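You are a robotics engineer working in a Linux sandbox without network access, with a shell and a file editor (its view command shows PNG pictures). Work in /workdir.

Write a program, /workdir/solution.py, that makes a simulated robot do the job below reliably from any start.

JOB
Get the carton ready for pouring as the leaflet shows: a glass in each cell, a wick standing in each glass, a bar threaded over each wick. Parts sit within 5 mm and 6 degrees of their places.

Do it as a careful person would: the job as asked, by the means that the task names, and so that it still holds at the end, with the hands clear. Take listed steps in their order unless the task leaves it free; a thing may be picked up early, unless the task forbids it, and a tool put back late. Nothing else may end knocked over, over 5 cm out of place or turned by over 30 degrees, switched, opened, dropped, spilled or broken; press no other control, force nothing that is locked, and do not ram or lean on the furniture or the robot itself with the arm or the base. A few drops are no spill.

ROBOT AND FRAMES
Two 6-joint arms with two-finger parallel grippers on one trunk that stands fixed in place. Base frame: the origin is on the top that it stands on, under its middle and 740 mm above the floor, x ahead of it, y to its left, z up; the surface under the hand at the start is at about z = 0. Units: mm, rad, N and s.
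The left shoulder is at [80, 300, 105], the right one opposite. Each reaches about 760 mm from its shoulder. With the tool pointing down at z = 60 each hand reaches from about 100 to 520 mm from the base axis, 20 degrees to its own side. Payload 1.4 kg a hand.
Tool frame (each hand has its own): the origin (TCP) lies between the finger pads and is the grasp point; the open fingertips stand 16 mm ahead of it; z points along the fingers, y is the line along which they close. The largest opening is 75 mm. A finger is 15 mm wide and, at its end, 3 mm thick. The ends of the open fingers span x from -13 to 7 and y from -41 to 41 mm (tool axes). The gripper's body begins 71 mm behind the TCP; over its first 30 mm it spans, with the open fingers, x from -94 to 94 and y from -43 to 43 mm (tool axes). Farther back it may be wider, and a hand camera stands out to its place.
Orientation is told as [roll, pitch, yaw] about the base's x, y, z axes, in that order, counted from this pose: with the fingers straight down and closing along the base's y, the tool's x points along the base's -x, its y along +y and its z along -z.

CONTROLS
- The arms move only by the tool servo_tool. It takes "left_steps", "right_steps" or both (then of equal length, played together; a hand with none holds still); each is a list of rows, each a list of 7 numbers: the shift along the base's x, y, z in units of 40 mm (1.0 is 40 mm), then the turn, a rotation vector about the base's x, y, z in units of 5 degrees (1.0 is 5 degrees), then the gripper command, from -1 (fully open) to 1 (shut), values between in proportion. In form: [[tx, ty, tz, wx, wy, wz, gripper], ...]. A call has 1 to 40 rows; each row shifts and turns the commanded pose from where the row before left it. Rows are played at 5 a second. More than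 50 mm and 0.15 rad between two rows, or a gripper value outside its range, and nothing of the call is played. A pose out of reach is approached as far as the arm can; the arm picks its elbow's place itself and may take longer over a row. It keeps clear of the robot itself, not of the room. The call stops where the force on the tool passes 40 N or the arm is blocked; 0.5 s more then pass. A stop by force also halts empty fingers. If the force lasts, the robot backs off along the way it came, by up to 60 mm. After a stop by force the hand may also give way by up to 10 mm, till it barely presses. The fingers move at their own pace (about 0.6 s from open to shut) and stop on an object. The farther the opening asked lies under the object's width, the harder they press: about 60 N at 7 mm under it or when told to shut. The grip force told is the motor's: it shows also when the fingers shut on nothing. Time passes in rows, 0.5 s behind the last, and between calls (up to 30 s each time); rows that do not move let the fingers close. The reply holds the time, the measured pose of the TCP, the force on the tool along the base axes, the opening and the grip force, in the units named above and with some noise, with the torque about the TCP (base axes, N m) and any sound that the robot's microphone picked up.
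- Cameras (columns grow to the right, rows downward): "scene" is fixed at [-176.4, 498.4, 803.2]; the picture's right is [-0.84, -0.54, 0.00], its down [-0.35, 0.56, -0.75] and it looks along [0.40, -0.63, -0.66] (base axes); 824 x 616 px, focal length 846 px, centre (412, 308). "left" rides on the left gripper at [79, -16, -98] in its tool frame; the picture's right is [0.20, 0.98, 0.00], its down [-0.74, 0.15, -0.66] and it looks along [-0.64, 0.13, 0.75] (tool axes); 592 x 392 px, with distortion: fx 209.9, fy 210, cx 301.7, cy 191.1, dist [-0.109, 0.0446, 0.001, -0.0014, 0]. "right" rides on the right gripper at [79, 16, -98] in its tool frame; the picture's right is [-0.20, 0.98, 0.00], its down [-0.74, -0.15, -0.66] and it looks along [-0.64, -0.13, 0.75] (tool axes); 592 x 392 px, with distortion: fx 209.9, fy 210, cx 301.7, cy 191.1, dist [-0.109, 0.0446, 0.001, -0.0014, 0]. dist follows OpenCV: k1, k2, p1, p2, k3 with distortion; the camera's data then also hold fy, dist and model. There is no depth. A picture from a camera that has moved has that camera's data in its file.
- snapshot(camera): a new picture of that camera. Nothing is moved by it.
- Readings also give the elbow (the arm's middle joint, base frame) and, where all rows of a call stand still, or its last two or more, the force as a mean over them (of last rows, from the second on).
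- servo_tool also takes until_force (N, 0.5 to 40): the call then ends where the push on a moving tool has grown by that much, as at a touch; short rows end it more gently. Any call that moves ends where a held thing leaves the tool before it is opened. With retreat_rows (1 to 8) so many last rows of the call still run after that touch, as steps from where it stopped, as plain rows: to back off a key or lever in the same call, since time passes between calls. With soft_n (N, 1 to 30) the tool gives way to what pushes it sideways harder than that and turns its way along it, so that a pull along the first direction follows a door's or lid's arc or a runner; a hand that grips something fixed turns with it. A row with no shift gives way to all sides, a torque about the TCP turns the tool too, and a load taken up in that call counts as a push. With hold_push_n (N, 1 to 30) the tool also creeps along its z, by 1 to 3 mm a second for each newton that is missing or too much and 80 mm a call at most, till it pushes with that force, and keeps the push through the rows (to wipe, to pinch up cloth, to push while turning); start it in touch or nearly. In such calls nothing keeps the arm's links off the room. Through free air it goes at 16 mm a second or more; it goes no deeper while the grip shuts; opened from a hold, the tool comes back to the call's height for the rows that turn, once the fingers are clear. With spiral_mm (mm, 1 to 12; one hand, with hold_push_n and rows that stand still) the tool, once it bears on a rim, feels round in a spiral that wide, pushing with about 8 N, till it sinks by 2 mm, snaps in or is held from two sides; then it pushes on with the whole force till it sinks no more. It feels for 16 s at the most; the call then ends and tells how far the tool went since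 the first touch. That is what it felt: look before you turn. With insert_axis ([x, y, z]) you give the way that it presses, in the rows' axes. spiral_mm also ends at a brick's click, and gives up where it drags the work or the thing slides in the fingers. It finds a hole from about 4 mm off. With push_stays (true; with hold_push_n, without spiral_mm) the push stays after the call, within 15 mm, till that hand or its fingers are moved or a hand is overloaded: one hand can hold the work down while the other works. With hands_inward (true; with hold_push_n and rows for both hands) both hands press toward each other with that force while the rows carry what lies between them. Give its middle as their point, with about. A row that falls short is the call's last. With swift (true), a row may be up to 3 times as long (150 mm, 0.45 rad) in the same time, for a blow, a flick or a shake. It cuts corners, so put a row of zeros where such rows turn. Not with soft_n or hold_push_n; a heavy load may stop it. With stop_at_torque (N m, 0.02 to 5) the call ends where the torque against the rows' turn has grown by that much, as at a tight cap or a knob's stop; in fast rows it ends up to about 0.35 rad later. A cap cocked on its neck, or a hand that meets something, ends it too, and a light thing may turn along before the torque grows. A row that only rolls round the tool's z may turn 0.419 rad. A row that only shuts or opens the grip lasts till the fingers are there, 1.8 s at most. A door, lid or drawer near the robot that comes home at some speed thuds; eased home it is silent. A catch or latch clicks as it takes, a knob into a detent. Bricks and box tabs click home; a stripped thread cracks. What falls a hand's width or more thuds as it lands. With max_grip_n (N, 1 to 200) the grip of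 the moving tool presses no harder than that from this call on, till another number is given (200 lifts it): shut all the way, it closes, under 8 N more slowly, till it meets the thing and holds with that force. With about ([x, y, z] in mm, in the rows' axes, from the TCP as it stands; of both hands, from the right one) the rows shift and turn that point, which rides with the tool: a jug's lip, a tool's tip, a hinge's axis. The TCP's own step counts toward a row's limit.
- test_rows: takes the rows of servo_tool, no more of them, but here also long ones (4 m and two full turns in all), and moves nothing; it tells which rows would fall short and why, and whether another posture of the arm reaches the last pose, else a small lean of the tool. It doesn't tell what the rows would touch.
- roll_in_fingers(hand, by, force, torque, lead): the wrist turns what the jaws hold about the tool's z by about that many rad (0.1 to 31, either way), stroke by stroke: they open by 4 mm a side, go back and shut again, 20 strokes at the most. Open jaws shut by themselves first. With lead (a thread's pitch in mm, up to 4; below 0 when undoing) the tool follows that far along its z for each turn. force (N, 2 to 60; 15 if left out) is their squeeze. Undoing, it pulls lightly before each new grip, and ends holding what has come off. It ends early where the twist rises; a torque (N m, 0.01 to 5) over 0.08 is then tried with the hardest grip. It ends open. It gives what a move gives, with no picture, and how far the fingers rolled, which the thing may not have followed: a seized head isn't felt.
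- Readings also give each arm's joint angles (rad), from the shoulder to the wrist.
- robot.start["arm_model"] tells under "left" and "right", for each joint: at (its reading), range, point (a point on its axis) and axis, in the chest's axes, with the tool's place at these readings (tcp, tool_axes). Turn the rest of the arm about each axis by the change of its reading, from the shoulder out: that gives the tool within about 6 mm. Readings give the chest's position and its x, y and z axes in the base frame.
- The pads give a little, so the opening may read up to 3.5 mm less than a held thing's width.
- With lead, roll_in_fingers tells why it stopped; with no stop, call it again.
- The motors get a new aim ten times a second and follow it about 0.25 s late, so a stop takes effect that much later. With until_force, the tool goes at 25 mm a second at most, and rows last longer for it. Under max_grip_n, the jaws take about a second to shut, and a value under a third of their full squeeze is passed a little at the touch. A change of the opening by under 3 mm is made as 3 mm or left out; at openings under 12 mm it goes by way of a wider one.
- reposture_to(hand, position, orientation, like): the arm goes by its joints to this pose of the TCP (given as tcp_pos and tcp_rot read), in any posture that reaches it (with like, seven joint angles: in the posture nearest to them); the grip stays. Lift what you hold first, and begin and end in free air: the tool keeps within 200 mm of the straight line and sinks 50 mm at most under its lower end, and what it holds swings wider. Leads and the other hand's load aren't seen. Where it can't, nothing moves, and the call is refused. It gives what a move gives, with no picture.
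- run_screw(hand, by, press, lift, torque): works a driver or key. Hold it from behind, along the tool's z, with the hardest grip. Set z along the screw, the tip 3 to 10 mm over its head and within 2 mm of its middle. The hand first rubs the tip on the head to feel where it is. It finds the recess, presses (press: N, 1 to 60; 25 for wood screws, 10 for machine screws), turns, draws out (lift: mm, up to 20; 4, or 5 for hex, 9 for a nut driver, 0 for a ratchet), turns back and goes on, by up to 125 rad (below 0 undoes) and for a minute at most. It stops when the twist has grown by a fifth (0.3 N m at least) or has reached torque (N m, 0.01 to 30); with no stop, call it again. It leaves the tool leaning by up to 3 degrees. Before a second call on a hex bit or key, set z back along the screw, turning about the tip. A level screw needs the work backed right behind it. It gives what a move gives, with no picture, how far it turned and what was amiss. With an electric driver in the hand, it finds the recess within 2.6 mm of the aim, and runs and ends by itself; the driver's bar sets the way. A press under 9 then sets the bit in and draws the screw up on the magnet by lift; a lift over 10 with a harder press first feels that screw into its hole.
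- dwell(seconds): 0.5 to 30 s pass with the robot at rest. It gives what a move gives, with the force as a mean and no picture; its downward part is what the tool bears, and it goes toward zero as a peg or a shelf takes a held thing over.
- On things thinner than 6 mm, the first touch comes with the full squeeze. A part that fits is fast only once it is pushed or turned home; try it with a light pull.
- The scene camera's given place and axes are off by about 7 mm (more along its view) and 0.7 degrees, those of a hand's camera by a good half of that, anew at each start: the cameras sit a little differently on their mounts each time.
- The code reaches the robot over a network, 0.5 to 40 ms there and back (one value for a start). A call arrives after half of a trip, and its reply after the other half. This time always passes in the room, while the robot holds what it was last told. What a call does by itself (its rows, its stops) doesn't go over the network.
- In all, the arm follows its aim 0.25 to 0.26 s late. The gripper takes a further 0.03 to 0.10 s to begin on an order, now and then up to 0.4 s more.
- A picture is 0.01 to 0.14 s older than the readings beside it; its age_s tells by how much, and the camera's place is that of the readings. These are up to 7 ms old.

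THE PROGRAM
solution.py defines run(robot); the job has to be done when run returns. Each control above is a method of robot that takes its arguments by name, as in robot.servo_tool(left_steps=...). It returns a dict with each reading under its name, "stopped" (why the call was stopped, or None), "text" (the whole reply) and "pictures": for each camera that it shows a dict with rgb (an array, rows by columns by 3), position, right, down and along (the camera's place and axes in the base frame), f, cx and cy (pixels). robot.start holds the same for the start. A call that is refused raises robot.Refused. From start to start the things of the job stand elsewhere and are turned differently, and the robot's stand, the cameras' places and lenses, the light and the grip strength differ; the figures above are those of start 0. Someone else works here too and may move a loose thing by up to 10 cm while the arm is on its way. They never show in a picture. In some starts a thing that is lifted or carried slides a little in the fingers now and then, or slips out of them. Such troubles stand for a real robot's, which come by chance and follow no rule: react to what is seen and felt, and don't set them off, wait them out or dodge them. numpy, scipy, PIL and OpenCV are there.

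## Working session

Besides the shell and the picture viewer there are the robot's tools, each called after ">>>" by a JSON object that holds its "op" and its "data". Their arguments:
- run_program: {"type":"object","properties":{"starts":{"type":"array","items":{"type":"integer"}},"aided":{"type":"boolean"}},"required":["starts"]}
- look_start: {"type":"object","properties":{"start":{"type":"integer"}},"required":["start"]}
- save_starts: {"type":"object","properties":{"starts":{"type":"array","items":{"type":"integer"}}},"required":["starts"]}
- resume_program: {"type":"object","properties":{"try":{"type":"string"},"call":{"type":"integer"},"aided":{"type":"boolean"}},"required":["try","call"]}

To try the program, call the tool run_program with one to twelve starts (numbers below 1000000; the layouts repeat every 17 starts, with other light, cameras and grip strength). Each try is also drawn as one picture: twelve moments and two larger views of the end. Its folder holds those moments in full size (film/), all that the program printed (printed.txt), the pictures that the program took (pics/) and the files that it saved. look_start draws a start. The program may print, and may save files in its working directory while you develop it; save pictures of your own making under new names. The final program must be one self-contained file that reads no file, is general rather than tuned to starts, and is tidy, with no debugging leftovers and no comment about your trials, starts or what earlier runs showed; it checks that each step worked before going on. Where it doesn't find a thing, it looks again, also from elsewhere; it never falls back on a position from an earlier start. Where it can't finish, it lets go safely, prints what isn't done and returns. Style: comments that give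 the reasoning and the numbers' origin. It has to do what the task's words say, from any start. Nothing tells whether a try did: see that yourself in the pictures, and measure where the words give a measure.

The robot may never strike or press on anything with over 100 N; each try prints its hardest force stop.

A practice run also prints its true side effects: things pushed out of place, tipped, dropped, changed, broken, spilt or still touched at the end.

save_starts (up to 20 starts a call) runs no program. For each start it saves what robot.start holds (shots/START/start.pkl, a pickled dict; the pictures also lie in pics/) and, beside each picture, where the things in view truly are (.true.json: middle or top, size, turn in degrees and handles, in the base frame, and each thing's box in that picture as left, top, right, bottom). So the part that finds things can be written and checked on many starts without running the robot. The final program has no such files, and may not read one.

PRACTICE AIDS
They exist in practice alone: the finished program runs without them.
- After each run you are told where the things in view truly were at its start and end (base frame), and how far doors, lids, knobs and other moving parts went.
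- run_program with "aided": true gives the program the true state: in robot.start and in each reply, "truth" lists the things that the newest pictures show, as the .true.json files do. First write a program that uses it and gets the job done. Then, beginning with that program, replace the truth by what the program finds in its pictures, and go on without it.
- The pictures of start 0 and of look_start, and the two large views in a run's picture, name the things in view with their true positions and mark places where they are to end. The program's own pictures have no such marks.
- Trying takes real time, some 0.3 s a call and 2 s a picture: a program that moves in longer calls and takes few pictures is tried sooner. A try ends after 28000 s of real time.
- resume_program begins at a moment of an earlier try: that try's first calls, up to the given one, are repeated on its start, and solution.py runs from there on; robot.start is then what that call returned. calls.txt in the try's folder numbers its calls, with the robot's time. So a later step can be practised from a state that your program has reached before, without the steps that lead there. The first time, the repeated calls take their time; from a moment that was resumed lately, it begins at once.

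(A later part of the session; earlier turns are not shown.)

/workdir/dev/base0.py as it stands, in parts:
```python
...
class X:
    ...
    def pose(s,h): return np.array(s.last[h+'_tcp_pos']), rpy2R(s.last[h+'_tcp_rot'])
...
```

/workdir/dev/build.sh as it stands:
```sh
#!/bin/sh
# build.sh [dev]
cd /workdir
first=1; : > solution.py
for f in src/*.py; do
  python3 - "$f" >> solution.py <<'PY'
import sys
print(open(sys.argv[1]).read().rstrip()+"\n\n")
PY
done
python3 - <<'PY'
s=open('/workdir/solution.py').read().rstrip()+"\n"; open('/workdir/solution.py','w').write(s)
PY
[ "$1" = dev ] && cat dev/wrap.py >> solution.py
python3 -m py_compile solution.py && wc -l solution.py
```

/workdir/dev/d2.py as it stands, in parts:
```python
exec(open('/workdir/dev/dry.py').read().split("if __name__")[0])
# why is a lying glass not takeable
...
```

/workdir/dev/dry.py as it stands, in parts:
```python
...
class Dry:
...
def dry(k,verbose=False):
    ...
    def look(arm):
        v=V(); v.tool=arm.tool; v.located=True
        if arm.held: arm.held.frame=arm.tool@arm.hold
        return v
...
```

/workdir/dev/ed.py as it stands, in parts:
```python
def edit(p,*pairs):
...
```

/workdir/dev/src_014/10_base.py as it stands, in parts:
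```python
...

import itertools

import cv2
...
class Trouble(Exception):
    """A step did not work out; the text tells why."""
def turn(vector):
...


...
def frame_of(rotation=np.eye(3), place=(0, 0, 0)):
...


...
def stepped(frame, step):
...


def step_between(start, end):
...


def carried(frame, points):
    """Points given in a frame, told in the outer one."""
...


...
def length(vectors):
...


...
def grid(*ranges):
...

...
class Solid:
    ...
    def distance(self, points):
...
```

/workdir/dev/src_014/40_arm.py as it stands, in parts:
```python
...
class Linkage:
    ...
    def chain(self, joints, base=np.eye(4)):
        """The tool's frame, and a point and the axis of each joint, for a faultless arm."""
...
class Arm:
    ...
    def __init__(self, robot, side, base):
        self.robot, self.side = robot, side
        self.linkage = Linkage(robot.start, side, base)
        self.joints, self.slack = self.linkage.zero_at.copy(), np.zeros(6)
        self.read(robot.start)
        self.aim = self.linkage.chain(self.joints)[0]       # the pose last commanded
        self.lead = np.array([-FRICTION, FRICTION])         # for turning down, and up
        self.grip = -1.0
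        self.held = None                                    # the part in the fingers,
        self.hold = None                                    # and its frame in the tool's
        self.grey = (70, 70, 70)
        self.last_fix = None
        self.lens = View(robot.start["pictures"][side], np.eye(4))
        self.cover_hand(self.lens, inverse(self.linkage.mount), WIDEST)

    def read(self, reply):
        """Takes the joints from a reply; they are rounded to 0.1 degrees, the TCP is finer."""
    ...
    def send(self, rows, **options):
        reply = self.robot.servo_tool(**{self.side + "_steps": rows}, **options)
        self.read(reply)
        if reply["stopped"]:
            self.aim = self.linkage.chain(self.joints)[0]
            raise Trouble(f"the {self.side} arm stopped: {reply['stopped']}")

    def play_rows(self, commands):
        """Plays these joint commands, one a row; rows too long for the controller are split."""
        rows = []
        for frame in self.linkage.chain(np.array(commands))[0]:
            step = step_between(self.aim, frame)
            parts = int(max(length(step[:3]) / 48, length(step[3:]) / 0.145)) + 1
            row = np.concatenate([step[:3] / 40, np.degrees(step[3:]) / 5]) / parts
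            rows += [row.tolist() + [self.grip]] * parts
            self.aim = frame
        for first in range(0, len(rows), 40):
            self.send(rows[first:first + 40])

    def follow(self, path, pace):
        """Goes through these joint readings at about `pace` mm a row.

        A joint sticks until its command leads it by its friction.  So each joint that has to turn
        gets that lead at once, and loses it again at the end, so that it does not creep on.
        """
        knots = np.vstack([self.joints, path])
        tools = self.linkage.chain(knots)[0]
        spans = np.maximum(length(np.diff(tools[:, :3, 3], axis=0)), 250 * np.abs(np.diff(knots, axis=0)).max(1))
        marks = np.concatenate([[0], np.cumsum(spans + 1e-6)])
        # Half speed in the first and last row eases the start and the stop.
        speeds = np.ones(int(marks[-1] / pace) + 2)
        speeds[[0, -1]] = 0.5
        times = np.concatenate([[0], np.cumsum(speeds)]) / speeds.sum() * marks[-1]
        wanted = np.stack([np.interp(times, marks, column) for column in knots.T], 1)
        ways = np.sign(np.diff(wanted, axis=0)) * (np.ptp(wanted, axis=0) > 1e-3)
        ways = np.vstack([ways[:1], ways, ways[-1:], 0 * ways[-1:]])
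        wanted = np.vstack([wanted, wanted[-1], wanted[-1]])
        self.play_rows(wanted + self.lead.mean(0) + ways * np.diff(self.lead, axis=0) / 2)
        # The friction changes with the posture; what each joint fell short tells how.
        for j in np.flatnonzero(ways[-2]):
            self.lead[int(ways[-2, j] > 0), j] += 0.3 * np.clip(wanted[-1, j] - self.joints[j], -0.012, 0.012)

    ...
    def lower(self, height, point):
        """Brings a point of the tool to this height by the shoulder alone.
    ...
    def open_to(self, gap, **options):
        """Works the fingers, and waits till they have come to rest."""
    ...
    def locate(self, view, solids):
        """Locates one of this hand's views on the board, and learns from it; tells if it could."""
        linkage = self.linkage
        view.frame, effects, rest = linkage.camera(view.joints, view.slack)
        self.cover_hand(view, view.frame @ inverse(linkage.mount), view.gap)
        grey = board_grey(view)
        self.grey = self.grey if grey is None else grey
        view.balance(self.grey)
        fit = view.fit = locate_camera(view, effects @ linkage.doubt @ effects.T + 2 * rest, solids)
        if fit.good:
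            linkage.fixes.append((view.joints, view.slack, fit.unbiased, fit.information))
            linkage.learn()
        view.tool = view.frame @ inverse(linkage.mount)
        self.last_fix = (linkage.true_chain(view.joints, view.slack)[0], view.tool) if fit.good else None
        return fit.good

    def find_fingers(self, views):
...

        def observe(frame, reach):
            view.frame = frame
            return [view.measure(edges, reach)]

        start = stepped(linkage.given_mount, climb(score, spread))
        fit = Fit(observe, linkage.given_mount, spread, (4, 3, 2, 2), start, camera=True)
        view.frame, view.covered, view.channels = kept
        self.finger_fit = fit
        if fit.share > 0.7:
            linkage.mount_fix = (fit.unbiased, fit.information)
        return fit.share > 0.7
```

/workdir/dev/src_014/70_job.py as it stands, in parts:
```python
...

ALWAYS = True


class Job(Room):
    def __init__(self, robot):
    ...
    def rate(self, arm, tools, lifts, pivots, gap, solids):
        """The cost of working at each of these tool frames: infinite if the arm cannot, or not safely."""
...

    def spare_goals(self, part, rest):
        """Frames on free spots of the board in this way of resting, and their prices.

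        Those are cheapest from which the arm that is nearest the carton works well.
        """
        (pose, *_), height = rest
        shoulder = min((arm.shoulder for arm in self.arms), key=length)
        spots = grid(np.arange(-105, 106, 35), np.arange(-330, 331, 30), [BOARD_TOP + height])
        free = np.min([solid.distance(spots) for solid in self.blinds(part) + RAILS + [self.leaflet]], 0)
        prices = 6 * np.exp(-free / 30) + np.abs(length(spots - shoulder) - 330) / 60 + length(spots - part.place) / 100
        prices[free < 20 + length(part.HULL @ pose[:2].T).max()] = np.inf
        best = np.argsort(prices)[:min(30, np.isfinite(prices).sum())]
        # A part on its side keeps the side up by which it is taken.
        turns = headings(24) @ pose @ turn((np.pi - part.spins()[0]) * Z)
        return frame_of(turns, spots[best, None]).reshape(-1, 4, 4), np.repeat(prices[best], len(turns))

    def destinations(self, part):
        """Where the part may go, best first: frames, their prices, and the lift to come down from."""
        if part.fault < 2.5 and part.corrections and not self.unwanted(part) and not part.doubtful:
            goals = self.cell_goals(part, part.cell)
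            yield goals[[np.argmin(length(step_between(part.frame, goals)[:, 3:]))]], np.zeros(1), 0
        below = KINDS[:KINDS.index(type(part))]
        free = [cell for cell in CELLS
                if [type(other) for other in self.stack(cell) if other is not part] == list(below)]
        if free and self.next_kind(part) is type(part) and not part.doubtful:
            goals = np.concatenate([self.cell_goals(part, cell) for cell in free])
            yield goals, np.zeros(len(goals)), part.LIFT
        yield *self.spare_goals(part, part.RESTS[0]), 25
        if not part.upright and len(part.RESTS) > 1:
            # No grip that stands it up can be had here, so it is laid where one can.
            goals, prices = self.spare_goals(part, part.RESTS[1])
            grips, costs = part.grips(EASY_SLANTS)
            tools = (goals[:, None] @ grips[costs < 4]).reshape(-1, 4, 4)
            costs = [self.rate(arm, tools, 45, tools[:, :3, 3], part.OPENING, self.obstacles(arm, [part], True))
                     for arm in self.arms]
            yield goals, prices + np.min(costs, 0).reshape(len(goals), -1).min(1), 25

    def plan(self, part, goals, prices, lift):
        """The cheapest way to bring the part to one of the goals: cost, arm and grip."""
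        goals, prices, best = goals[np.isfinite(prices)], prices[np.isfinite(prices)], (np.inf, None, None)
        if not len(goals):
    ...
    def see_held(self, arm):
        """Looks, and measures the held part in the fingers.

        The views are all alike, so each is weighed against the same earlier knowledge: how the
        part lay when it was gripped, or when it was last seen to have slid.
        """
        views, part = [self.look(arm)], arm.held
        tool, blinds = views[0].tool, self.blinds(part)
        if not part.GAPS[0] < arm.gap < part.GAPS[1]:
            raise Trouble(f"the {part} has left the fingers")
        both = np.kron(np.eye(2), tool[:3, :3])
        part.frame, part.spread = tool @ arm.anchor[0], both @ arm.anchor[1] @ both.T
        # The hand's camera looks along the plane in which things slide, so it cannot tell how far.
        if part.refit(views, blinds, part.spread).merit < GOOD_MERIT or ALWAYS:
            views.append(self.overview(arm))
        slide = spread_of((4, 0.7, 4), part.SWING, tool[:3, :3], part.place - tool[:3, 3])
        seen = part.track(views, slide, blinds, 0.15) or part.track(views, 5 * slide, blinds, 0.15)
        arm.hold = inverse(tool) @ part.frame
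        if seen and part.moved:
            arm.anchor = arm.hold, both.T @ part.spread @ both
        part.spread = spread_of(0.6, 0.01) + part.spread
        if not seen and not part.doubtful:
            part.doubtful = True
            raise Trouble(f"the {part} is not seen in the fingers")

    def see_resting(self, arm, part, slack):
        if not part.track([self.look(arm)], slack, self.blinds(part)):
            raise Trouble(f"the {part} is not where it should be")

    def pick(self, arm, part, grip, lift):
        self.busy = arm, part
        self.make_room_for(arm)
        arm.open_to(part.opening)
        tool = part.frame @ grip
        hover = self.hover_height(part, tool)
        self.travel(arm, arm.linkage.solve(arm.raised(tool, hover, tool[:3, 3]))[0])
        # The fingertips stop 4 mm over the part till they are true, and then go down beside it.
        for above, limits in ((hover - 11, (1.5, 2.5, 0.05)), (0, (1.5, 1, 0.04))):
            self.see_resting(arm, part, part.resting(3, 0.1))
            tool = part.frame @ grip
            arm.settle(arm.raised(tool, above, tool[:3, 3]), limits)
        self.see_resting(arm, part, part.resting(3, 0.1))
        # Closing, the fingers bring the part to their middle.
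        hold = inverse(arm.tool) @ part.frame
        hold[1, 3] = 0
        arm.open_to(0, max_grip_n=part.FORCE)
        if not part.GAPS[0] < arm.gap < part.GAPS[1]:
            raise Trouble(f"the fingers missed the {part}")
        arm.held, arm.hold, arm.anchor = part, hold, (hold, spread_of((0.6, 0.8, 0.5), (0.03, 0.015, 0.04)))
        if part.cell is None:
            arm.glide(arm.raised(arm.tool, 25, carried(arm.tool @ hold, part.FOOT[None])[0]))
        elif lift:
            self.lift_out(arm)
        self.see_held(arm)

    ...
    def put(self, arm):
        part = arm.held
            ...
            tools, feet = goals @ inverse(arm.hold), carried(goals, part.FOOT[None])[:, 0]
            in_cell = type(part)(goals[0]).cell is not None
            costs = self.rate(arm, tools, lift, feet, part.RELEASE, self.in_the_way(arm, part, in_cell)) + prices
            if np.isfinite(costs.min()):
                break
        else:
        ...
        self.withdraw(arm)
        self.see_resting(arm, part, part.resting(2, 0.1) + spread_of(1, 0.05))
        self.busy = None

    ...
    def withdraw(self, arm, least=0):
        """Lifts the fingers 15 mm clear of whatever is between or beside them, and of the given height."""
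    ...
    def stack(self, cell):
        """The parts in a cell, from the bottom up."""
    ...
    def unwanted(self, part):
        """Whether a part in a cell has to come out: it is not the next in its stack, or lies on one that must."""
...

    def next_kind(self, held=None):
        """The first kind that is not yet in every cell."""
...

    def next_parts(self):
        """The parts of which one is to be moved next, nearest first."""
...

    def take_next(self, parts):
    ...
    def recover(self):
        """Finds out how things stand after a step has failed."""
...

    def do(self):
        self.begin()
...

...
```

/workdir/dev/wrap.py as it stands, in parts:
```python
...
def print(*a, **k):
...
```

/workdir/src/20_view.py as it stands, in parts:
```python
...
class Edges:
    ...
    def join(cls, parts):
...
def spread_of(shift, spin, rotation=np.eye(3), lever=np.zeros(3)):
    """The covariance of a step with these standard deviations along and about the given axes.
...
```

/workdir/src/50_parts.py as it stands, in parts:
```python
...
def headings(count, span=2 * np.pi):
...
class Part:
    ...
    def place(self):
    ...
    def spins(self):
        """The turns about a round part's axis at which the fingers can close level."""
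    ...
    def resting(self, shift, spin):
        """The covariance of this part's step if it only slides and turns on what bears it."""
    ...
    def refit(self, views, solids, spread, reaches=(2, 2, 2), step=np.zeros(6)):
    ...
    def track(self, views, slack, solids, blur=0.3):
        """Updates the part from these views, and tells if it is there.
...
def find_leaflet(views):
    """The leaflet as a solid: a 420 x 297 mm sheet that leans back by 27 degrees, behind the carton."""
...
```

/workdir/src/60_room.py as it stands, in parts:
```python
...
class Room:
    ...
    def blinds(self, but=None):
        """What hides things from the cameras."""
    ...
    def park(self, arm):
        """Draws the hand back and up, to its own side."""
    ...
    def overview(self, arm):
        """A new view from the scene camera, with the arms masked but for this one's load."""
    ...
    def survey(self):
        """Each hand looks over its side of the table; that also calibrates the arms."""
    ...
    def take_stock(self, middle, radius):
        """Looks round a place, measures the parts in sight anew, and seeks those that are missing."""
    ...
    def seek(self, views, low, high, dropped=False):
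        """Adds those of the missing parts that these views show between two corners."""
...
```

```bash
cd /workdir; export OMP_NUM_THREADS=1; cat > /tmp/e.py <<'E'
exec(open('dev/ed.py').read())
edit('src/40_arm.py',
('''        reply = self.robot.servo_tool(**{self.side + "_steps": rows}, **options)
        self.read(reply)
        if reply["stopped"]:
            self.aim = self.linkage.chain(self.joints)[0]
            raise Trouble(f"the {self.side} arm stopped: {reply['stopped']}")
''','''        try:
            reply = self.robot.servo_tool(**{self.side + "_steps": rows}, **options)
        except self.robot.Refused as refusal:
            raise Trouble(f"the {self.side} arm refused to move: {refusal}") from None
        self.read(reply)
        if reply["stopped"]:
            # After a stop the controller commands the measured pose.
            self.aim = self.linkage.chain(self.joints)[0]
            raise Trouble(f"the {self.side} arm {reply['stopped']}")
'''),
(('''        rows = []
        for frame in self.linkage.chain(np.array(commands))[0]:''','    def follow('),'''        rows, aims = [], [self.aim]
        for frame in self.linkage.chain(np.array(commands))[0]:
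            step = step_between(aims[-1], frame)
            parts = int(max(length(step[:3]) / 48, length(step[3:]) / 0.145)) + 1
            row = np.concatenate([step[:3] / 40, np.degrees(step[3:]) / 5]) / parts
            rows += [row.tolist() + [self.grip]] * parts
            aims += list(stepped(aims[-1], np.outer(np.arange(1, parts + 1) / parts, step)))
        for first in range(0, len(rows), 40):
            self.send(rows[first:first + 40])
            self.aim = aims[min(first + 40, len(rows))]

'''),
("        self.hold = None                                    # and its frame in the tool's\n",
 "        self.hold = None                                    # its frame in the tool's,\n        self.anchor = None                                  # and that frame's prior (with covariance)\n"),
("fit = view.fit = locate_camera","fit = locate_camera"),("        self.finger_fit = fit\n",""))
edit('src/70_job.py',
("ALWAYS = True\n\n\n",""),
(('    def spare_goals(','    def destinations('),'''    def spare_goals(self, part, pose, height):
        """Frames on free spots of the board, with this rotation but any heading, and their prices.

        Those are cheapest from which the arm that is nearest the carton works well.
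        """
        shoulder = min((arm.shoulder for arm in self.arms), key=length)
        spots = grid(np.arange(-105, 106, 35), np.arange(-330, 331, 30), [BOARD_TOP + height])
        free = np.min([solid.distance(spots) for solid in self.blinds(part) + RAILS + [self.leaflet]], 0)
        prices = 6 * np.exp(-free / 30) + np.abs(length(spots - shoulder) - 330) / 60 + length(spots - part.place) / 100
        prices[free < 20 + length(part.HULL @ pose[:2].T).max()] = np.inf
        best, turns = np.argsort(prices)[:30], headings(24) @ pose
        return frame_of(turns, spots[best, None]).reshape(-1, 4, 4), np.repeat(prices[best], len(turns))

'''),
("        yield *self.spare_goals(part, part.RESTS[0]), 25\n","        yield *self.spare_goals(part, np.eye(3), -part.FOOT[2]), 25\n"),
('''            # No grip that stands it up can be had here, so it is laid where one can.
            goals, prices = self.spare_goals(part, part.RESTS[1])
''','''            # No grip that stands it up can be had here, so it is laid, same side up, where one can.
            (pose, *_), height = part.RESTS[1]
            goals, prices = self.spare_goals(part, pose @ turn((np.pi - part.spins()[0]) * Z), height)
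'''),
('''.reshape(len(goals), -1).min(1), 25
''','''.reshape(len(goals), -1).min(1), 25
        # The last resort is to set it down as it hangs, or just over the board, and see how it settles.
        for drop in (0, 8):
            yield *self.spare_goals(part, part.frame[:3, :3], drop - (part.HULL @ part.frame[2, :3]).min()), 25
'''),
('''        views, part = [self.look(arm)], arm.held
''','''        # The hand's camera looks along the plane in which things slide, so alone it cannot tell how far.
        views, part = [self.look(arm), self.overview(arm)], arm.held
'''),
('''        # The hand's camera looks along the plane in which things slide, so it cannot tell how far.
        if part.refit(views, blinds, part.spread).merit < GOOD_MERIT or ALWAYS:
            views.append(self.overview(arm))
''',''),
(('    def see_resting(','    def pick('),'''    def see_resting(self, arm, part, slack, under=()):
        """Looks, and measures a part that stands free, and those under it."""
        views = [self.look(arm)]
        for each in (part, *under):
            if not each.track(views, slack, self.blinds(each)):
                raise Trouble(f"the {each} is not where it should be")

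'''),
('''        self.see_resting(arm, part, part.resting(2, 0.1) + spread_of(1, 0.05))
''','''        # A bar is threaded if its wick still stands, and so sticks out of the hole.
        under = self.stack(part.cell)[1:2] if in_cell and isinstance(part, Bar) else []
        self.see_resting(arm, part, part.resting(2, 0.1) + spread_of(1, 0.05), under)
'''),
('''            in_cell = type(part)(goals[0]).cell is not None
            costs = self.rate(arm, tools, lift''','''            in_cell = type(part)(goals[0]).cell is not None
            costs = self.rate(arm, tools, lift'''),
(('    def do(self):',None),'''    def work(self):
        """Takes one step after the other till the job is done, or till too many have failed."""
        views = self.survey()
        self.leaflet = find_leaflet(views)
        self.seek(views, *WORK_AREA)
        checked, troubles, shaken = Glass, 0, False
        # Without a hitch it takes 27 steps.
        for _ in range(120):
            try:
                if shaken and self.busy:
                    self.recover()
                elif self.busy:
                    self.put(self.busy[0])
                elif self.next_kind() is not checked:
                    # One kind is seen to be right in every cell before the next is begun.
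                    self.take_stock(np.zeros(3), (15, 93))
                    print("Stock:", [(str(p), p.place.round(1).tolist()) for p in self.parts if p.cell is not None])
                    checked = self.next_kind()
                elif parts := self.next_parts():
                    self.take_next(parts)
                elif checked is None:
                    return
                else:
                    troubles += 4
                    self.seek(self.survey(), *WORK_AREA, dropped=False)
                shaken = False
            except Trouble as trouble:
                print("Trouble:", trouble)
                troubles, shaken = troubles + (1 if self.busy else 4), True
            if troubles > 30:
                raise Trouble("too many steps have failed")

    def finish(self):
        """Lets go of what is still held, takes the hands away, and tells what is left undone."""
        for arm in self.arms:
            if arm.held:
                with contextlib.suppress(Trouble):
                    self.put(arm)
            if arm.held:
                # It is lowered till it touches something, so that it does not fall.
                height = carried(arm.tool @ arm.hold, arm.held.HULL)[:, 2].min()
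                with contextlib.suppress(Trouble):
                    arm.send([[0, 0, -max(height, 0) / 40 / 30, 0, 0, 0, arm.grip]] * 30, until_force=8)
                with contextlib.suppress(Trouble):
                    arm.held = None
                    arm.open_to(arm.gap + 14)
        for arm in self.arms:
            with contextlib.suppress(Trouble):
                self.withdraw(arm)
                self.park(arm)
        for number, cell in enumerate(CELLS, 1):
            lacking = [kind.__name__.lower() for kind in KINDS if not self.settled(kind, cell)]
            if lacking:
                print(f"Not done: cell {number} from the rack has no well placed {', '.join(lacking)}.")


def run(robot):
    job = None
    try:
        job = Job(robot)
        job.work()
    except Trouble as trouble:
        print("Giving up:", trouble)
    if job:
        job.finish()
    else:
        print("Not done: nothing has been moved.")
'''),
(('    def next_kind(','    def next_parts('),'''    def settled(self, kind, cell, but=None):
        """Whether a part of this kind is well placed in the cell."""
        return any(isinstance(part, kind) and part is not but and part.fault < 0.9 and not self.unwanted(part)
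                   for part in self.stack(cell))

    def next_kind(self, held=None):
        """The first kind that is not yet in every cell."""
        return next((kind for kind in KINDS if not all(self.settled(kind, cell, held) for cell in CELLS)), None)

'''))
edit('src/10_base.py',("import itertools\n","import contextlib\nimport itertools\n"))
E
python3 /tmp/e.py; python3 - <<'E'
exec(open('/workdir/dev/ed.py').read())
edit('/workdir/dev/dry.py',("v.located=True","v.located=True"),)
E
G=1 python3 dev/dry.py q 11 13 | cut -c1-150 & python3 dev/dry.py q 3 | cut -c1-150 | tail -12; wait
```

```text
wick to [ 0.1 93.1 69. ] cost 0.2
wick [  90. -195.   59.] right 0.6 fault inf
wick to [-0.1 31.2 69. ] cost 0.2
bar [ -90. -295.   28.] right 0.9 fault inf
bar to [ -0.  -92.7  79. ] cost 0.5
bar [ -30. -295.   28.] right 0.9 fault inf
bar to [ -0.1 -30.6  79. ] cost 0.5
bar [  30. -295.   28.] right 1.0 fault inf
bar to [-0.1 31.3 79. ] cost 0.5
bar [  90. -295.   28.] right 1.3 fault inf
bar to [-0.  93.2 79. ] cost 0.6
52s
== start 11 [ 315. -220.    0.] 4 glasses
glass [-126.  126.   43.] right 3.1 fault inf
glass to [ 0. 93. 46.] cost 3.0
glass [  80. -108.   43.] right 3.2 fault inf
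glass to [ 0. 31. 46.] cost 3.0
glass [-155.  265.   43.] right 3.2 fault inf
glass to [  0. -31.  46.] cost 3.0
glass [220. 260.  21.] left 10.2 fault inf
glass to [-105.   210.    34.5] cost 4.2
glass [-104.9  210.1   34.5] right 3.5 fault inf
glass to [-70. 210.  43.] cost 1.3
glass [-69.9 210.   43. ] right 3.2 fault inf
glass to [  0. -93.  46.] cost 3.0
43s
== start 13 [ 365. -120.    0.] 4 glasses
glass [-116.   41.   43.] right 3.1 fault inf
glass to [  0. -93.  46.] cost 3.1
glass [-213.  125.   21.] left 5.7 fault inf
glass to [-105.    90.    34.5] cost 2.2
glass [-105.    90.1   34.5] right 5.3 fault inf
glass to [ 0. 93. 46.] cost 3.4
glass [101. 137.  43.] right 5.5 fault inf
glass to [ 0. 31. 46.] cost 4.7
glass [ 84. 300.  43.] left 7.7 fault inf
glass to [  0. -31.  46.] cost 7.0
30s
```

```bash
cd /workdir; dev/build.sh dev; rm -rf runs/00[2-9]_*/pics runs/01[0-3]_*/pics; df -h /workdir | tail -1
```

```text
2023 solution.py
/dev/vda        252G  6.2G   76G   8% /
```

>>> {"op": "run_program", "data": {"starts": [20,28,31,33,35,42], "aided": true}}

```text
start 20: the program ran to its end; ended at 760 s after 542 calls; force stops 0; side effects: none; picture: runs/016_start20/film.png
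truly, at the start (base frame, mm): petal glass middle [258.0, 211.0, 21.0], turned 172.0 degrees; long wick middle [275.0, -415.0, 59.0], turned -90.0 degrees; centring bar middle [275.0, -515.0, 28.0], turned -90.0 degrees; petal glass middle [266.0, -89.0, 43.0], turned 87.0 degrees; long wick middle [335.0, -415.0, 59.0], turned -90.0 degrees; centring bar middle [335.0, -515.0, 28.0], turned -90.0 degrees; petal glass middle [496.0, 122.0, 43.0], turned 104.0 degrees; long wick middle [395.0, -415.0, 59.0], turned -90.0 degrees; centring bar middle [395.0, -515.0, 28.0], turned -90.0 degrees; petal glass middle [364.0, -10.0, 43.0], turned -58.0 degrees; long wick middle [455.0, -415.0, 59.0], turned -90.0 degrees; centring bar middle [455.0, -515.0, 28.0], turned -90.0 degrees; pouring carton middle [365.0, -220.0, 30.0], turned -90.0 degrees; dark grey work board middle [365.0, -220.0, 14.0], turned -90.0 degrees
truly, at the end (base frame, mm): petal glass middle [365.0, -188.0, 46.0], turned -43.0 degrees; long wick middle [364.0, -313.0, 69.0], turned -79.0 degrees; centring bar middle [364.0, -313.0, 79.0], turned 0.0 degrees; petal glass middle [366.0, -252.0, 46.0], turned -135.0 degrees; long wick middle [365.0, -189.0, 69.0], turned -48.0 degrees; centring bar middle [365.0, -251.0, 79.0], turned 0.0 degrees; petal glass middle [365.0, -127.0, 46.0], turned 44.0 degrees; long wick middle [365.0, -251.0, 69.0], turned -64.0 degrees; centring bar middle [365.0, -189.0, 79.0], turned 0.0 degrees; petal glass middle [364.0, -313.0, 46.0], turned 91.0 degrees; long wick middle [364.0, -126.0, 69.0], turned -39.0 degrees; centring bar middle [365.0, -126.0, 79.0], turned 0.0 degrees; pouring carton middle [365.0, -220.0, 30.0], turned -90.0 degrees; dark grey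 work board middle [365.0, -220.0, 14.0], turned -90.0 degrees; wicking leaflet middle [637.0, -199.0, 133.0], turned -90.0 degrees
calls 543 pictures 274 clock 759.6 cpu 136

start 28: the program ran to its end; ended at 1064 s after 703 calls; force stops 0; side effects: none; picture: runs/016_start28/film.png
truly, at the start (base frame, mm): petal glass middle [160.0, 45.0, 43.0], turned -34.0 degrees; long wick middle [225.0, -415.0, 59.0], turned -90.0 degrees; centring bar middle [225.0, -515.0, 28.0], turned -90.0 degrees; petal glass middle [189.0, -94.0, 43.0], turned 32.0 degrees; long wick middle [285.0, -415.0, 59.0], turned -90.0 degrees; centring bar middle [285.0, -515.0, 28.0], turned -90.0 degrees; petal glass middle [535.0, 40.0, 21.0], turned -93.0 degrees; long wick middle [345.0, -415.0, 59.0], turned -90.0 degrees; centring bar middle [345.0, -515.0, 28.0], turned -90.0 degrees; petal glass middle [395.0, -328.0, 43.0], turned -142.0 degrees; long wick middle [405.0, -415.0, 59.0], turned -90.0 degrees; centring bar middle [405.0, -515.0, 28.0], turned -90.0 degrees; pouring carton middle [315.0, -220.0, 30.0], turned -90.0 degrees; dark grey work board middle [315.0, -220.0, 14.0], turned -90.0 degrees
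truly, at the end (base frame, mm): petal glass middle [315.0, -188.0, 46.0], turned -45.0 degrees; long wick middle [315.0, -189.0, 69.0], turned -34.0 degrees; centring bar middle [315.0, -251.0, 79.0], turned 0.0 degrees; petal glass middle [315.0, -313.0, 46.0], turned -44.0 degrees; long wick middle [315.0, -314.0, 69.0], turned -74.0 degrees; centring bar middle [316.0, -314.0, 79.0], turned 0.0 degrees; petal glass middle [315.0, -252.0, 46.0], turned 45.0 degrees; long wick middle [315.0, -252.0, 69.0], turned -62.0 degrees; centring bar middle [315.0, -189.0, 79.0], turned 0.0 degrees; petal glass middle [316.0, -127.0, 46.0], turned -45.0 degrees; long wick middle [315.0, -127.0, 69.0], turned -46.0 degrees; centring bar middle [315.0, -128.0, 79.0], turned 0.0 degrees; pouring carton middle [315.0, -220.0, 30.0], turned -90.0 degrees; dark grey work board middle [315.0, -220.0, 14.0], turned -90.0 degrees; wicking leaflet middle [593.0, -238.0, 133.0], turned -90.0 degrees
Trouble: the glass is not where it should be
Trouble: the glass has slid too far to go there
Trouble: the left arm cannot reach there
calls 704 pictures 357 clock 1064.4 cpu 253

start 31: the program ran to its end; ended at 951 s after 696 calls; force stops 0; side effects: none; picture: runs/016_start31/film.png
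truly, at the start (base frame, mm): petal glass middle [201.0, 35.0, 43.0], turned 103.0 degrees; long wick middle [225.0, -415.0, 59.0], turned -90.0 degrees; centring bar middle [225.0, -515.0, 28.0], turned -90.0 degrees; petal glass middle [198.0, -114.0, 43.0], turned -67.0 degrees; long wick middle [285.0, -415.0, 59.0], turned -90.0 degrees; centring bar middle [285.0, -515.0, 28.0], turned -90.0 degrees; petal glass middle [339.0, 228.0, 21.0], turned -6.0 degrees; long wick middle [345.0, -415.0, 59.0], turned -90.0 degrees; centring bar middle [345.0, -515.0, 28.0], turned -90.0 degrees; petal glass middle [399.0, -27.0, 43.0], turned 101.0 degrees; long wick middle [405.0, -415.0, 59.0], turned -90.0 degrees; centring bar middle [405.0, -515.0, 28.0], turned -90.0 degrees; pouring carton middle [315.0, -220.0, 30.0], turned -90.0 degrees; dark grey work board middle [315.0, -220.0, 14.0], turned -90.0 degrees; wicking leaflet middle [585.0, -220.0, 133.0], turned -90.0 degrees
truly, at the end (base frame, mm): petal glass middle [315.0, -314.0, 46.0], turned 45.0 degrees; long wick middle [315.0, -250.0, 69.0], turned -55.0 degrees; centring bar middle [316.0, -313.0, 79.0], turned 0.0 degrees; petal glass middle [314.0, -126.0, 46.0], turned -89.0 degrees; long wick middle [315.0, -313.0, 69.0], turned -75.0 degrees; centring bar middle [315.0, -251.0, 79.0], turned 0.0 degrees; petal glass middle [314.0, -189.0, 46.0], turned -45.0 degrees; long wick middle [314.0, -187.0, 69.0], turned -42.0 degrees; centring bar middle [314.0, -126.0, 79.0], turned 0.0 degrees; petal glass middle [315.0, -251.0, 46.0], turned -135.0 degrees; long wick middle [314.0, -126.0, 69.0], turned -46.0 degrees; centring bar middle [314.0, -188.0, 79.0], turned 0.0 degrees; pouring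 carton middle [315.0, -220.0, 30.0], turned -90.0 degrees; dark grey work board middle [315.0, -220.0, 14.0], turned -90.0 degrees; wicking leaflet middle [585.0, -220.0, 133.0], turned -90.0 degrees
Trouble: the glass is not seen in the fingers
Trouble: the glass has slid too far to go there
  !! call 555 stopped: stopped in row 8 (right hand): the held thing left the tool; the commanded pose is now the measured one
Trouble: the right arm stopped in row 8 (right hand): the held thing left the tool; the commanded pose is now the measured one
calls 697 pictures 364 clock 951.3 cpu 198

start 33: the program ran to its end; ended at 976 s after 667 calls; force stops 2, the hardest at 46 N; side effects: none; picture: runs/016_start33/film.png
truly, at the start (base frame, mm): petal glass middle [133.0, 18.0, 21.0], turned -90.0 degrees; long wick middle [275.0, -315.0, 59.0], turned -90.0 degrees; centring bar middle [275.0, -415.0, 28.0], turned -90.0 degrees; petal glass middle [284.0, 40.0, 43.0], turned -130.0 degrees; long wick middle [335.0, -315.0, 59.0], turned -90.0 degrees; centring bar middle [335.0, -415.0, 28.0], turned -90.0 degrees; petal glass middle [373.0, 229.0, 43.0], turned 62.0 degrees; long wick middle [395.0, -315.0, 59.0], turned -90.0 degrees; centring bar middle [395.0, -415.0, 28.0], turned -90.0 degrees; petal glass middle [471.0, -168.0, 43.0], turned -106.0 degrees; long wick middle [455.0, -315.0, 59.0], turned -90.0 degrees; centring bar middle [455.0, -415.0, 28.0], turned -90.0 degrees; pouring carton middle [365.0, -120.0, 30.0], turned -90.0 degrees; dark grey work board middle [365.0, -120.0, 14.0], turned -90.0 degrees; wicking leaflet middle [635.0, -120.0, 133.0], turned -90.0 degrees
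truly, at the end (base frame, mm): petal glass middle [365.0, -212.0, 46.0], turned 1.0 degrees; long wick middle [365.0, -213.0, 69.0], turned -70.0 degrees; centring bar middle [365.0, -212.0, 79.0], turned 0.0 degrees; petal glass middle [366.0, -151.0, 46.0], turned -44.0 degrees; centring bar middle [366.0, -151.0, 79.0], turned 0.0 degrees; petal glass middle [364.0, -26.0, 46.0], turned -135.0 degrees; long wick middle [365.0, -151.0, 69.0], turned -58.0 degrees; centring bar middle [365.0, -90.0, 79.0], turned 0.0 degrees; petal glass middle [365.0, -90.0, 46.0], turned 0.0 degrees; pouring carton middle [365.0, -120.0, 30.0], turned -90.0 degrees; dark grey work board middle [365.0, -120.0, 14.0], turned -90.0 degrees; wicking leaflet middle [635.0, -120.0, 133.0], turned -90.0 degrees
  !! call 41 stopped: stopped in row 34 (left hand): the force on the tool passed its limit at 46 N (the readings are from after the stop); the commanded pose is now the measured one
Trouble: the left arm stopped in row 34 (left hand): the force on the tool passed its limit at 46 N (the readings are from after the stop); the commanded pose is now the measured one
  !! call 62 stopped: stopped in row 12 (left hand): the force on the tool passed its limit at 42 N (the readings are from after the stop); the commanded pose is now the measured one
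Trouble: the left arm stopped in row 12 (left hand): the force on the tool passed its limit at 42 N (the readings are from after the stop); the commanded pose is now the measured one
calls 668 pictures 326 clock 976.2 cpu 202

start 35: the program ran to its end; ended at 1169 s after 676 calls; force stops 0; side effects: none; picture: runs/016_start35/film.png
truly, at the start (base frame, mm): petal glass middle [219.0, 134.0, 43.0], turned 166.0 degrees; long wick middle [275.0, -315.0, 59.0], turned -90.0 degrees; centring bar middle [275.0, -415.0, 28.0], turned -90.0 degrees; petal glass middle [278.0, -164.0, 43.0], turned -120.0 degrees; long wick middle [335.0, -315.0, 59.0], turned -90.0 degrees; centring bar middle [335.0, -415.0, 28.0], turned -90.0 degrees; petal glass middle [389.0, 207.0, 43.0], turned 160.0 degrees; long wick middle [395.0, -315.0, 59.0], turned -90.0 degrees; centring bar middle [395.0, -415.0, 28.0], turned -90.0 degrees; petal glass middle [494.0, -183.0, 43.0], turned -73.0 degrees; long wick middle [455.0, -315.0, 59.0], turned -90.0 degrees; centring bar middle [455.0, -415.0, 28.0], turned -90.0 degrees; pouring carton middle [365.0, -120.0, 30.0], turned -90.0 degrees; dark grey work board middle [365.0, -120.0, 14.0], turned -90.0 degrees; wicking leaflet middle [640.0, -129.0, 133.0], turned -91.0 degrees
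truly, at the end (base frame, mm): petal glass middle [126.0, 142.0, 21.0], turned -56.0 degrees; long wick middle [275.0, -315.0, 59.0], turned -90.0 degrees; centring bar middle [275.0, -415.0, 28.0], turned -90.0 degrees; petal glass middle [366.0, -212.0, 46.0], turned -44.0 degrees; long wick middle [335.0, -315.0, 59.0], turned -90.0 degrees; centring bar middle [335.0, -415.0, 28.0], turned -90.0 degrees; petal glass middle [366.0, -86.0, 46.0], turned 46.0 degrees; long wick middle [395.0, -315.0, 59.0], turned -90.0 degrees; centring bar middle [395.0, -415.0, 28.0], turned -90.0 degrees; petal glass middle [366.0, -151.0, 46.0], turned 90.0 degrees; long wick middle [455.0, -315.0, 59.0], turned -90.0 degrees; centring bar middle [455.0, -415.0, 28.0], turned -90.0 degrees; pouring carton middle [366.0, -119.0, 30.0], turned -90.0 degrees; dark grey work board middle [365.0, -120.0, 14.0], turned -90.0 degrees; wicking leaflet middle [640.0, -129.0, 133.0], turned -91.0 degrees
Trouble: the glass is not where it should be
Trouble: the glass is not where it should be
Trouble: the glass is not where it should be
Trouble: the glass is not where it should be
Giving up: too many steps have failed
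Not done: cell 1 from the rack has no well placed wick, bar.
Not done: cell 2 from the rack has no well placed wick, bar.
Not done: cell 3 from the rack has no well placed wick, bar.
Not done: cell 4 from the rack has no well placed glass, wick, bar.
calls 677 pictures 314 clock 1168.9 cpu 157

start 42: the program ran to its end; ended at 953 s after 652 calls; force stops 0; side effects: none; picture: runs/016_start42/film.png
truly, at the start (base frame, mm): petal glass middle [173.0, 37.0, 43.0], turned 74.0 degrees; long wick middle [225.0, -415.0, 59.0], turned -90.0 degrees; centring bar middle [225.0, -515.0, 28.0], turned -90.0 degrees; petal glass middle [229.0, -46.0, 43.0], turned 9.0 degrees; long wick middle [285.0, -415.0, 59.0], turned -90.0 degrees; centring bar middle [285.0, -515.0, 28.0], turned -90.0 degrees; petal glass middle [384.0, 144.0, 43.0], turned -75.0 degrees; long wick middle [345.0, -415.0, 59.0], turned -90.0 degrees; centring bar middle [345.0, -515.0, 28.0], turned -90.0 degrees; petal glass middle [396.0, -243.0, 43.0], turned 126.0 degrees; long wick middle [405.0, -415.0, 59.0], turned -90.0 degrees; centring bar middle [405.0, -515.0, 28.0], turned -90.0 degrees; pouring carton middle [315.0, -220.0, 30.0], turned -90.0 degrees; dark grey work board middle [315.0, -220.0, 14.0], turned -90.0 degrees
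truly, at the end (base frame, mm): petal glass middle [315.0, -127.0, 46.0], turned 90.0 degrees; long wick middle [314.0, -313.0, 69.0], turned -58.0 degrees; centring bar middle [315.0, -313.0, 79.0], turned 1.0 degrees; petal glass middle [316.0, -251.0, 46.0], turned -45.0 degrees; long wick middle [317.0, -250.0, 69.0], turned -68.0 degrees; centring bar middle [315.0, -189.0, 79.0], turned 0.0 degrees; petal glass middle [315.0, -188.0, 46.0], turned 90.0 degrees; long wick middle [315.0, -188.0, 69.0], turned -54.0 degrees; centring bar middle [315.0, -127.0, 79.0], turned 0.0 degrees; petal glass middle [315.0, -313.0, 46.0], turned 45.0 degrees; long wick middle [315.0, -127.0, 69.0], turned -38.0 degrees; centring bar middle [316.0, -251.0, 79.0], turned 0.0 degrees; pouring carton middle [315.0, -220.0, 30.0], turned -90.0 degrees; dark grey work board middle [315.0, -220.0, 14.0], turned -90.0 degrees; wicking leaflet middle [589.0, -233.0, 133.0], turned -89.0 degrees
Trouble: the glass is not where it should be
Trouble: the glass is not seen in the fingers
Trouble: the glass has slid too far to go there
calls 653 pictures 322 clock 952.9 cpu 173
```

```bash
cd /workdir; for s in 33 35; do echo == $s; grep -v "settle" runs/016_start$s/trace.txt | cut -c1-200 | awk '/^    #/ && !/MOVED|LOST/ {next} {print}' | head -44; done
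```

```text
== 33
Found [('glass', [-81.1, 160.1, 42.9], 0.0, 0.81), ('glass', [7.6, 348.9, 43.0], 0.0, 0.77), ('glass', [106.1, -48.3, 43.1], 0.0, 0.54), ('glass', [-230.3, 137.4, 21.5], 1.46, 0.31)]
Found [('wick', [-30.0, -195.1, 59.0], 0.0, 0.67), ('wick', [-90.1, -195.0, 58.9], 0.01, 0.63), ('wick', [30.1, -195.2, 59.0], 0.0, 0.57), ('wick', [89.9, -195.1, 59.0], 0.0, 0.54)]
Found [('bar', [-30.0, -295.0, 28.0], 0.0, 0.81), ('bar', [-89.8, -295.1, 28.0], 0.0, 0.78), ('bar', [30.1, -295.0, 28.1], 0.0, 0.68), ('bar', [90.0, -295.3, 28.1], 0.0, 0.63)]
glass [-230.3  137.4   21.5] left 8.2 fault inf
    #40 glass MOVED 0.55 (0.46 0.59) at [-230.   137.7   21.5] moved [ 0.5  0.3 -0. ] tilt 85 yaw -98 err [ 2.  -0.3  0.5] true tilt 84 yaw -90
  !! call 41 stopped: stopped in row 34 (left hand): the force on the tool passed its limit at 46 N (the readings are from after the stop); the commanded pose is now the measured one
Trouble: the left arm stopped in row 34 (left hand): the force on the tool passed its limit at 46 N (the readings are from after the stop); the commanded pose is now the measured one
Found [('glass', [-230.0, 137.5, 21.5], 1.46, 0.43)]
glass [-230.   137.5   21.5] left 7.9 fault inf
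    #60 glass MOVED 0.53 (0.47 0.57) at [-230.9  136.9   21.5] moved [-1.  -0.5 -0. ] tilt 86 yaw -95 err [ 1.1 -1.1  0.5] true tilt 84 yaw -90
  !! call 62 stopped: stopped in row 12 (left hand): the force on the tool passed its limit at 42 N (the readings are from after the stop); the commanded pose is now the measured one
Trouble: the left arm stopped in row 12 (left hand): the force on the tool passed its limit at 42 N (the readings are from after the stop); the commanded pose is now the measured one
Found [('glass', [-230.0, 138.1, 21.5], 1.49, 0.36)]
glass [-230.   138.1   21.5] left 8.3 fault inf
    #83 glass MOVED 0.79 (0.39 0.62) at [-229.5  136.3   21.5] moved [ 0.6 -1.8 -0. ] tilt 85 yaw 102 err [ 2.5 -1.7  0.5] true tilt 84 yaw -90
glass to [-105.    30.    34.5] cost 4.0
glass [-104.5   29.    34.5] right 5.8 fault inf
    #136 glass MOVED 0.69 (0.29 0.49) at [-102.5   30.4   34.6] moved [1.8 1.8 0. ] tilt 83 yaw -111 err [2.5 3.4 0.6] true tilt 84 yaw -79
glass to [  0. -93.  46.] cost 2.4
glass [  2.1 -91.1  46. ] right 6.1 fault 0.56
glass to [  0. -93.  46.] cost 3.1
glass [-81.1 160.   42.8] right 3.4 fault inf
glass to [  0. -31.  46.] cost 3.9
glass [106.1 -48.3  43.1] right 3.6 fault inf
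glass to [ 0. 31. 46.] cost 4.0
glass [  7.6 348.9  43. ] left 4.3 fault inf
glass to [ 0. 93. 46.] cost 5.3
Stock: [('glass', [0.4, -31.3, 45.9]), ('glass', [-1.7, 93.6, 46.1]), ('glass', [0.1, 29.4, 46.0]), ('glass', [-0.4, -92.3, 45.9])]
wick [ -90.1 -195.    58.9] right 0.6 fault inf
wick to [ -0.2 -92.7  69. ] cost 0.4
wick [ -30. -195.   59.] right 0.6 fault inf
wick to [ 0.  30.2 69. ] cost 0.3
wick [  30.  -195.2   59. ] right 0.6 fault inf
wick to [  0.2 -31.1  69. ] cost 0.3
wick [  89.7 -195.3   59. ] right 0.7 fault inf
wick to [-0.8 93.3 69. ] cost 0.3
Stock: [('glass', [0.4, -31.4, 45.9]), ('glass', [-1.6, 93.6, 46.0]), ('glass', [0.0, 29.3, 45.9]), ('wick', [0.1, 30.4, 69.0]), ('wick', [-0.6, -92.7, 69.2]), ('wick', [-0.1, -31.1, 69.2]), ('wick', 
bar [ -89.8 -295.1   28. ] right 0.8 fault inf
bar to [ -0.3 -92.7  79. ] cost 0.6
bar [ -30. -295.   28.] right 0.9 fault inf
bar to [  0.1 -31.1  79. ] cost 0.6
bar [  30.1 -295.    28.1] right 1.0 fault inf
bar to [ 0.  30.3 79. ] cost 0.6
bar [  90.  -295.3   28.1] right 1.4 fault inf
== 35
Found [('glass', [-87.2, -43.9, 42.9], 0.0, 0.64), ('glass', [128.9, -63.0, 43.0], 0.0, 0.4), ('glass', [31.1, 328.1, 43.0], 0.0, 0.27)]
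Found [('wick', [-29.9, -195.0, 59.0], 0.0, 0.72), ('wick', [30.0, -195.0, 58.9], 0.0, 0.65), ('wick', [-90.2, -195.1, 59.0], 0.01, 0.57), ('wick', [90.1, -194.9, 58.9], 0.0, 0.49)]
Found [('bar', [-89.8, -295.0, 28.0], 0.0, 0.79), ('bar', [-30.2, -294.8, 28.1], 0.0, 0.74), ('bar', [29.8, -295.1, 28.0], 0.0, 0.71), ('bar', [90.0, -295.3, 28.0], 0.0, 0.68)]
glass [-87.2 -43.9  42.9] right 3.1 fault inf
glass to [  0. -93.  46.] cost 3.3
glass [128.9 -63.   43. ] right 3.8 fault inf
glass to [  0. -31.  46.] cost 4.0
glass [ 31.1 328.1  43. ] left 3.8 fault inf
    #117 glass MOVED 0.96 (0.06 0.69) at [ 37.6 320.   42.9] moved [ 6.5 -8.1 -0. ] tilt 0 yaw 71 err [13.6 -7.  -0.1] true tilt 0 yaw 160
    #119 glass MOVED 0.94 (0.09 0.74) at [ 42.2 321.   43. ] moved [4.6 1.  0.1] tilt 0 yaw 71 err [18.2 -6.   0. ] true tilt 0 yaw 160
glass to [ 0. 93. 46.] cost 4.0
    #136 glass MOVED 1.00 (0.73 0.86) at [-4.2 96.  87.4] moved [-2.4  1.1  2.8] tilt 5 yaw -0 err [-1.2  4.  11.4] true tilt 4 yaw 90
    #169 glass MOVED 0.97 (0.39 0.72) at [-0.8 92.4 56.7] moved [-0.7  0.9  2.2] tilt 0 yaw -0 err [-1.8  0.4 10.7] true tilt 0 yaw 90
    #183 glass MOVED 0.97 (0.10 0.71) at [ 1.9 88.7 55.7] moved [-0.3  0.4  2.7] tilt 2 yaw 0 err [-2.1 -1.3  9.7] true tilt 2 yaw 91
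    #192 glass MOVED 1.00 (0.41 0.65) at [ 1.8 88.9 55.5] moved [-0.9  0.5  1.8] tilt 1 yaw -0 err [-2.2 -1.1  9.5] true tilt 1 yaw 90
    #240 glass MOVED 0.93 (0.22 0.70) at [-2.6 90.7 47.7] moved [-3.8  2.3  1.7] tilt 1 yaw -15 err [-0.6 -3.3  1.7] true tilt 0 yaw 75
glass [-2.6 90.7 47.7] right 5.6 fault 2.5
    #243 glass MOVED 0.98 (0.55 0.80) at [-2.8 93.2 47.4] moved [-0.1  2.5 -0.3] tilt 1 yaw 29 err [-0.8 -0.8  1.4] true tilt 0 yaw 75
glass to [ 0. 31. 46.] cost 3.4
    #284 glass MOVED 0.93 (0.71 0.82) at [-4.6 29.4 83.8] moved [-0.2 -0.7  0.4] tilt 6 yaw -0 err [-0.6 -1.6  0.8] true tilt 7 yaw 45
Found [('glass', [-134.7, 245.2, 43.0], 0.0, 0.3)]
glass [-134.7  245.2   43. ] left 3.9 fault inf
    #340 glass LOST 0.04 (0.05 0.13) at [-134.7  245.2   43. ] moved [0. 0. 0.] tilt 0 yaw 8 err [ 9.3 -1.8 -2. ] true tilt 10 yaw 157
Trouble: the glass is not where it should be
Found [('glass', [-5.8, 74.3, 46.0], 0.0, 0.19)]
glass [-5.8 74.3 46. ] right 7.0 fault 3.91
    #356 glass LOST 0.11 (0.05 0.07) at [-5.8 74.3 46. ] moved [0. 0. 0.] tilt 0 yaw 42 err [-5.8 41.3 -0. ] true tilt 0 yaw 46
Trouble: the glass is not where it should be
Found [('glass', [-145.7, 251.0, 43.0], 0.0, 0.62)]
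glass [-145.7  251.    43. ] left 3.9 fault inf
    #370 glass LOST 0.02 (0.01 0.05) at [-145.7  251.    43. ] moved [0. 0. 0.] tilt 0 yaw 22 err [66.3 16.  18. ] true tilt 74 yaw -71
Trouble: the glass is not where it should be
Found []
Found []
Found []
Found []
Found [('glass', [-240.0, 264.0, 21.5], 1.47, 0.29)]
glass [-240.   264.    21.5] left 6.2 fault inf
    #524 glass LOST 0.27 (0.05 0.16) at [-240.   264.    21.5] moved [0. 0. 0.] tilt 84 yaw -112 err [-0.   3.   0.5] true tilt 84 yaw -56
Trouble: the glass is not where it should be
Found []
Found []
Found []
Found []
```

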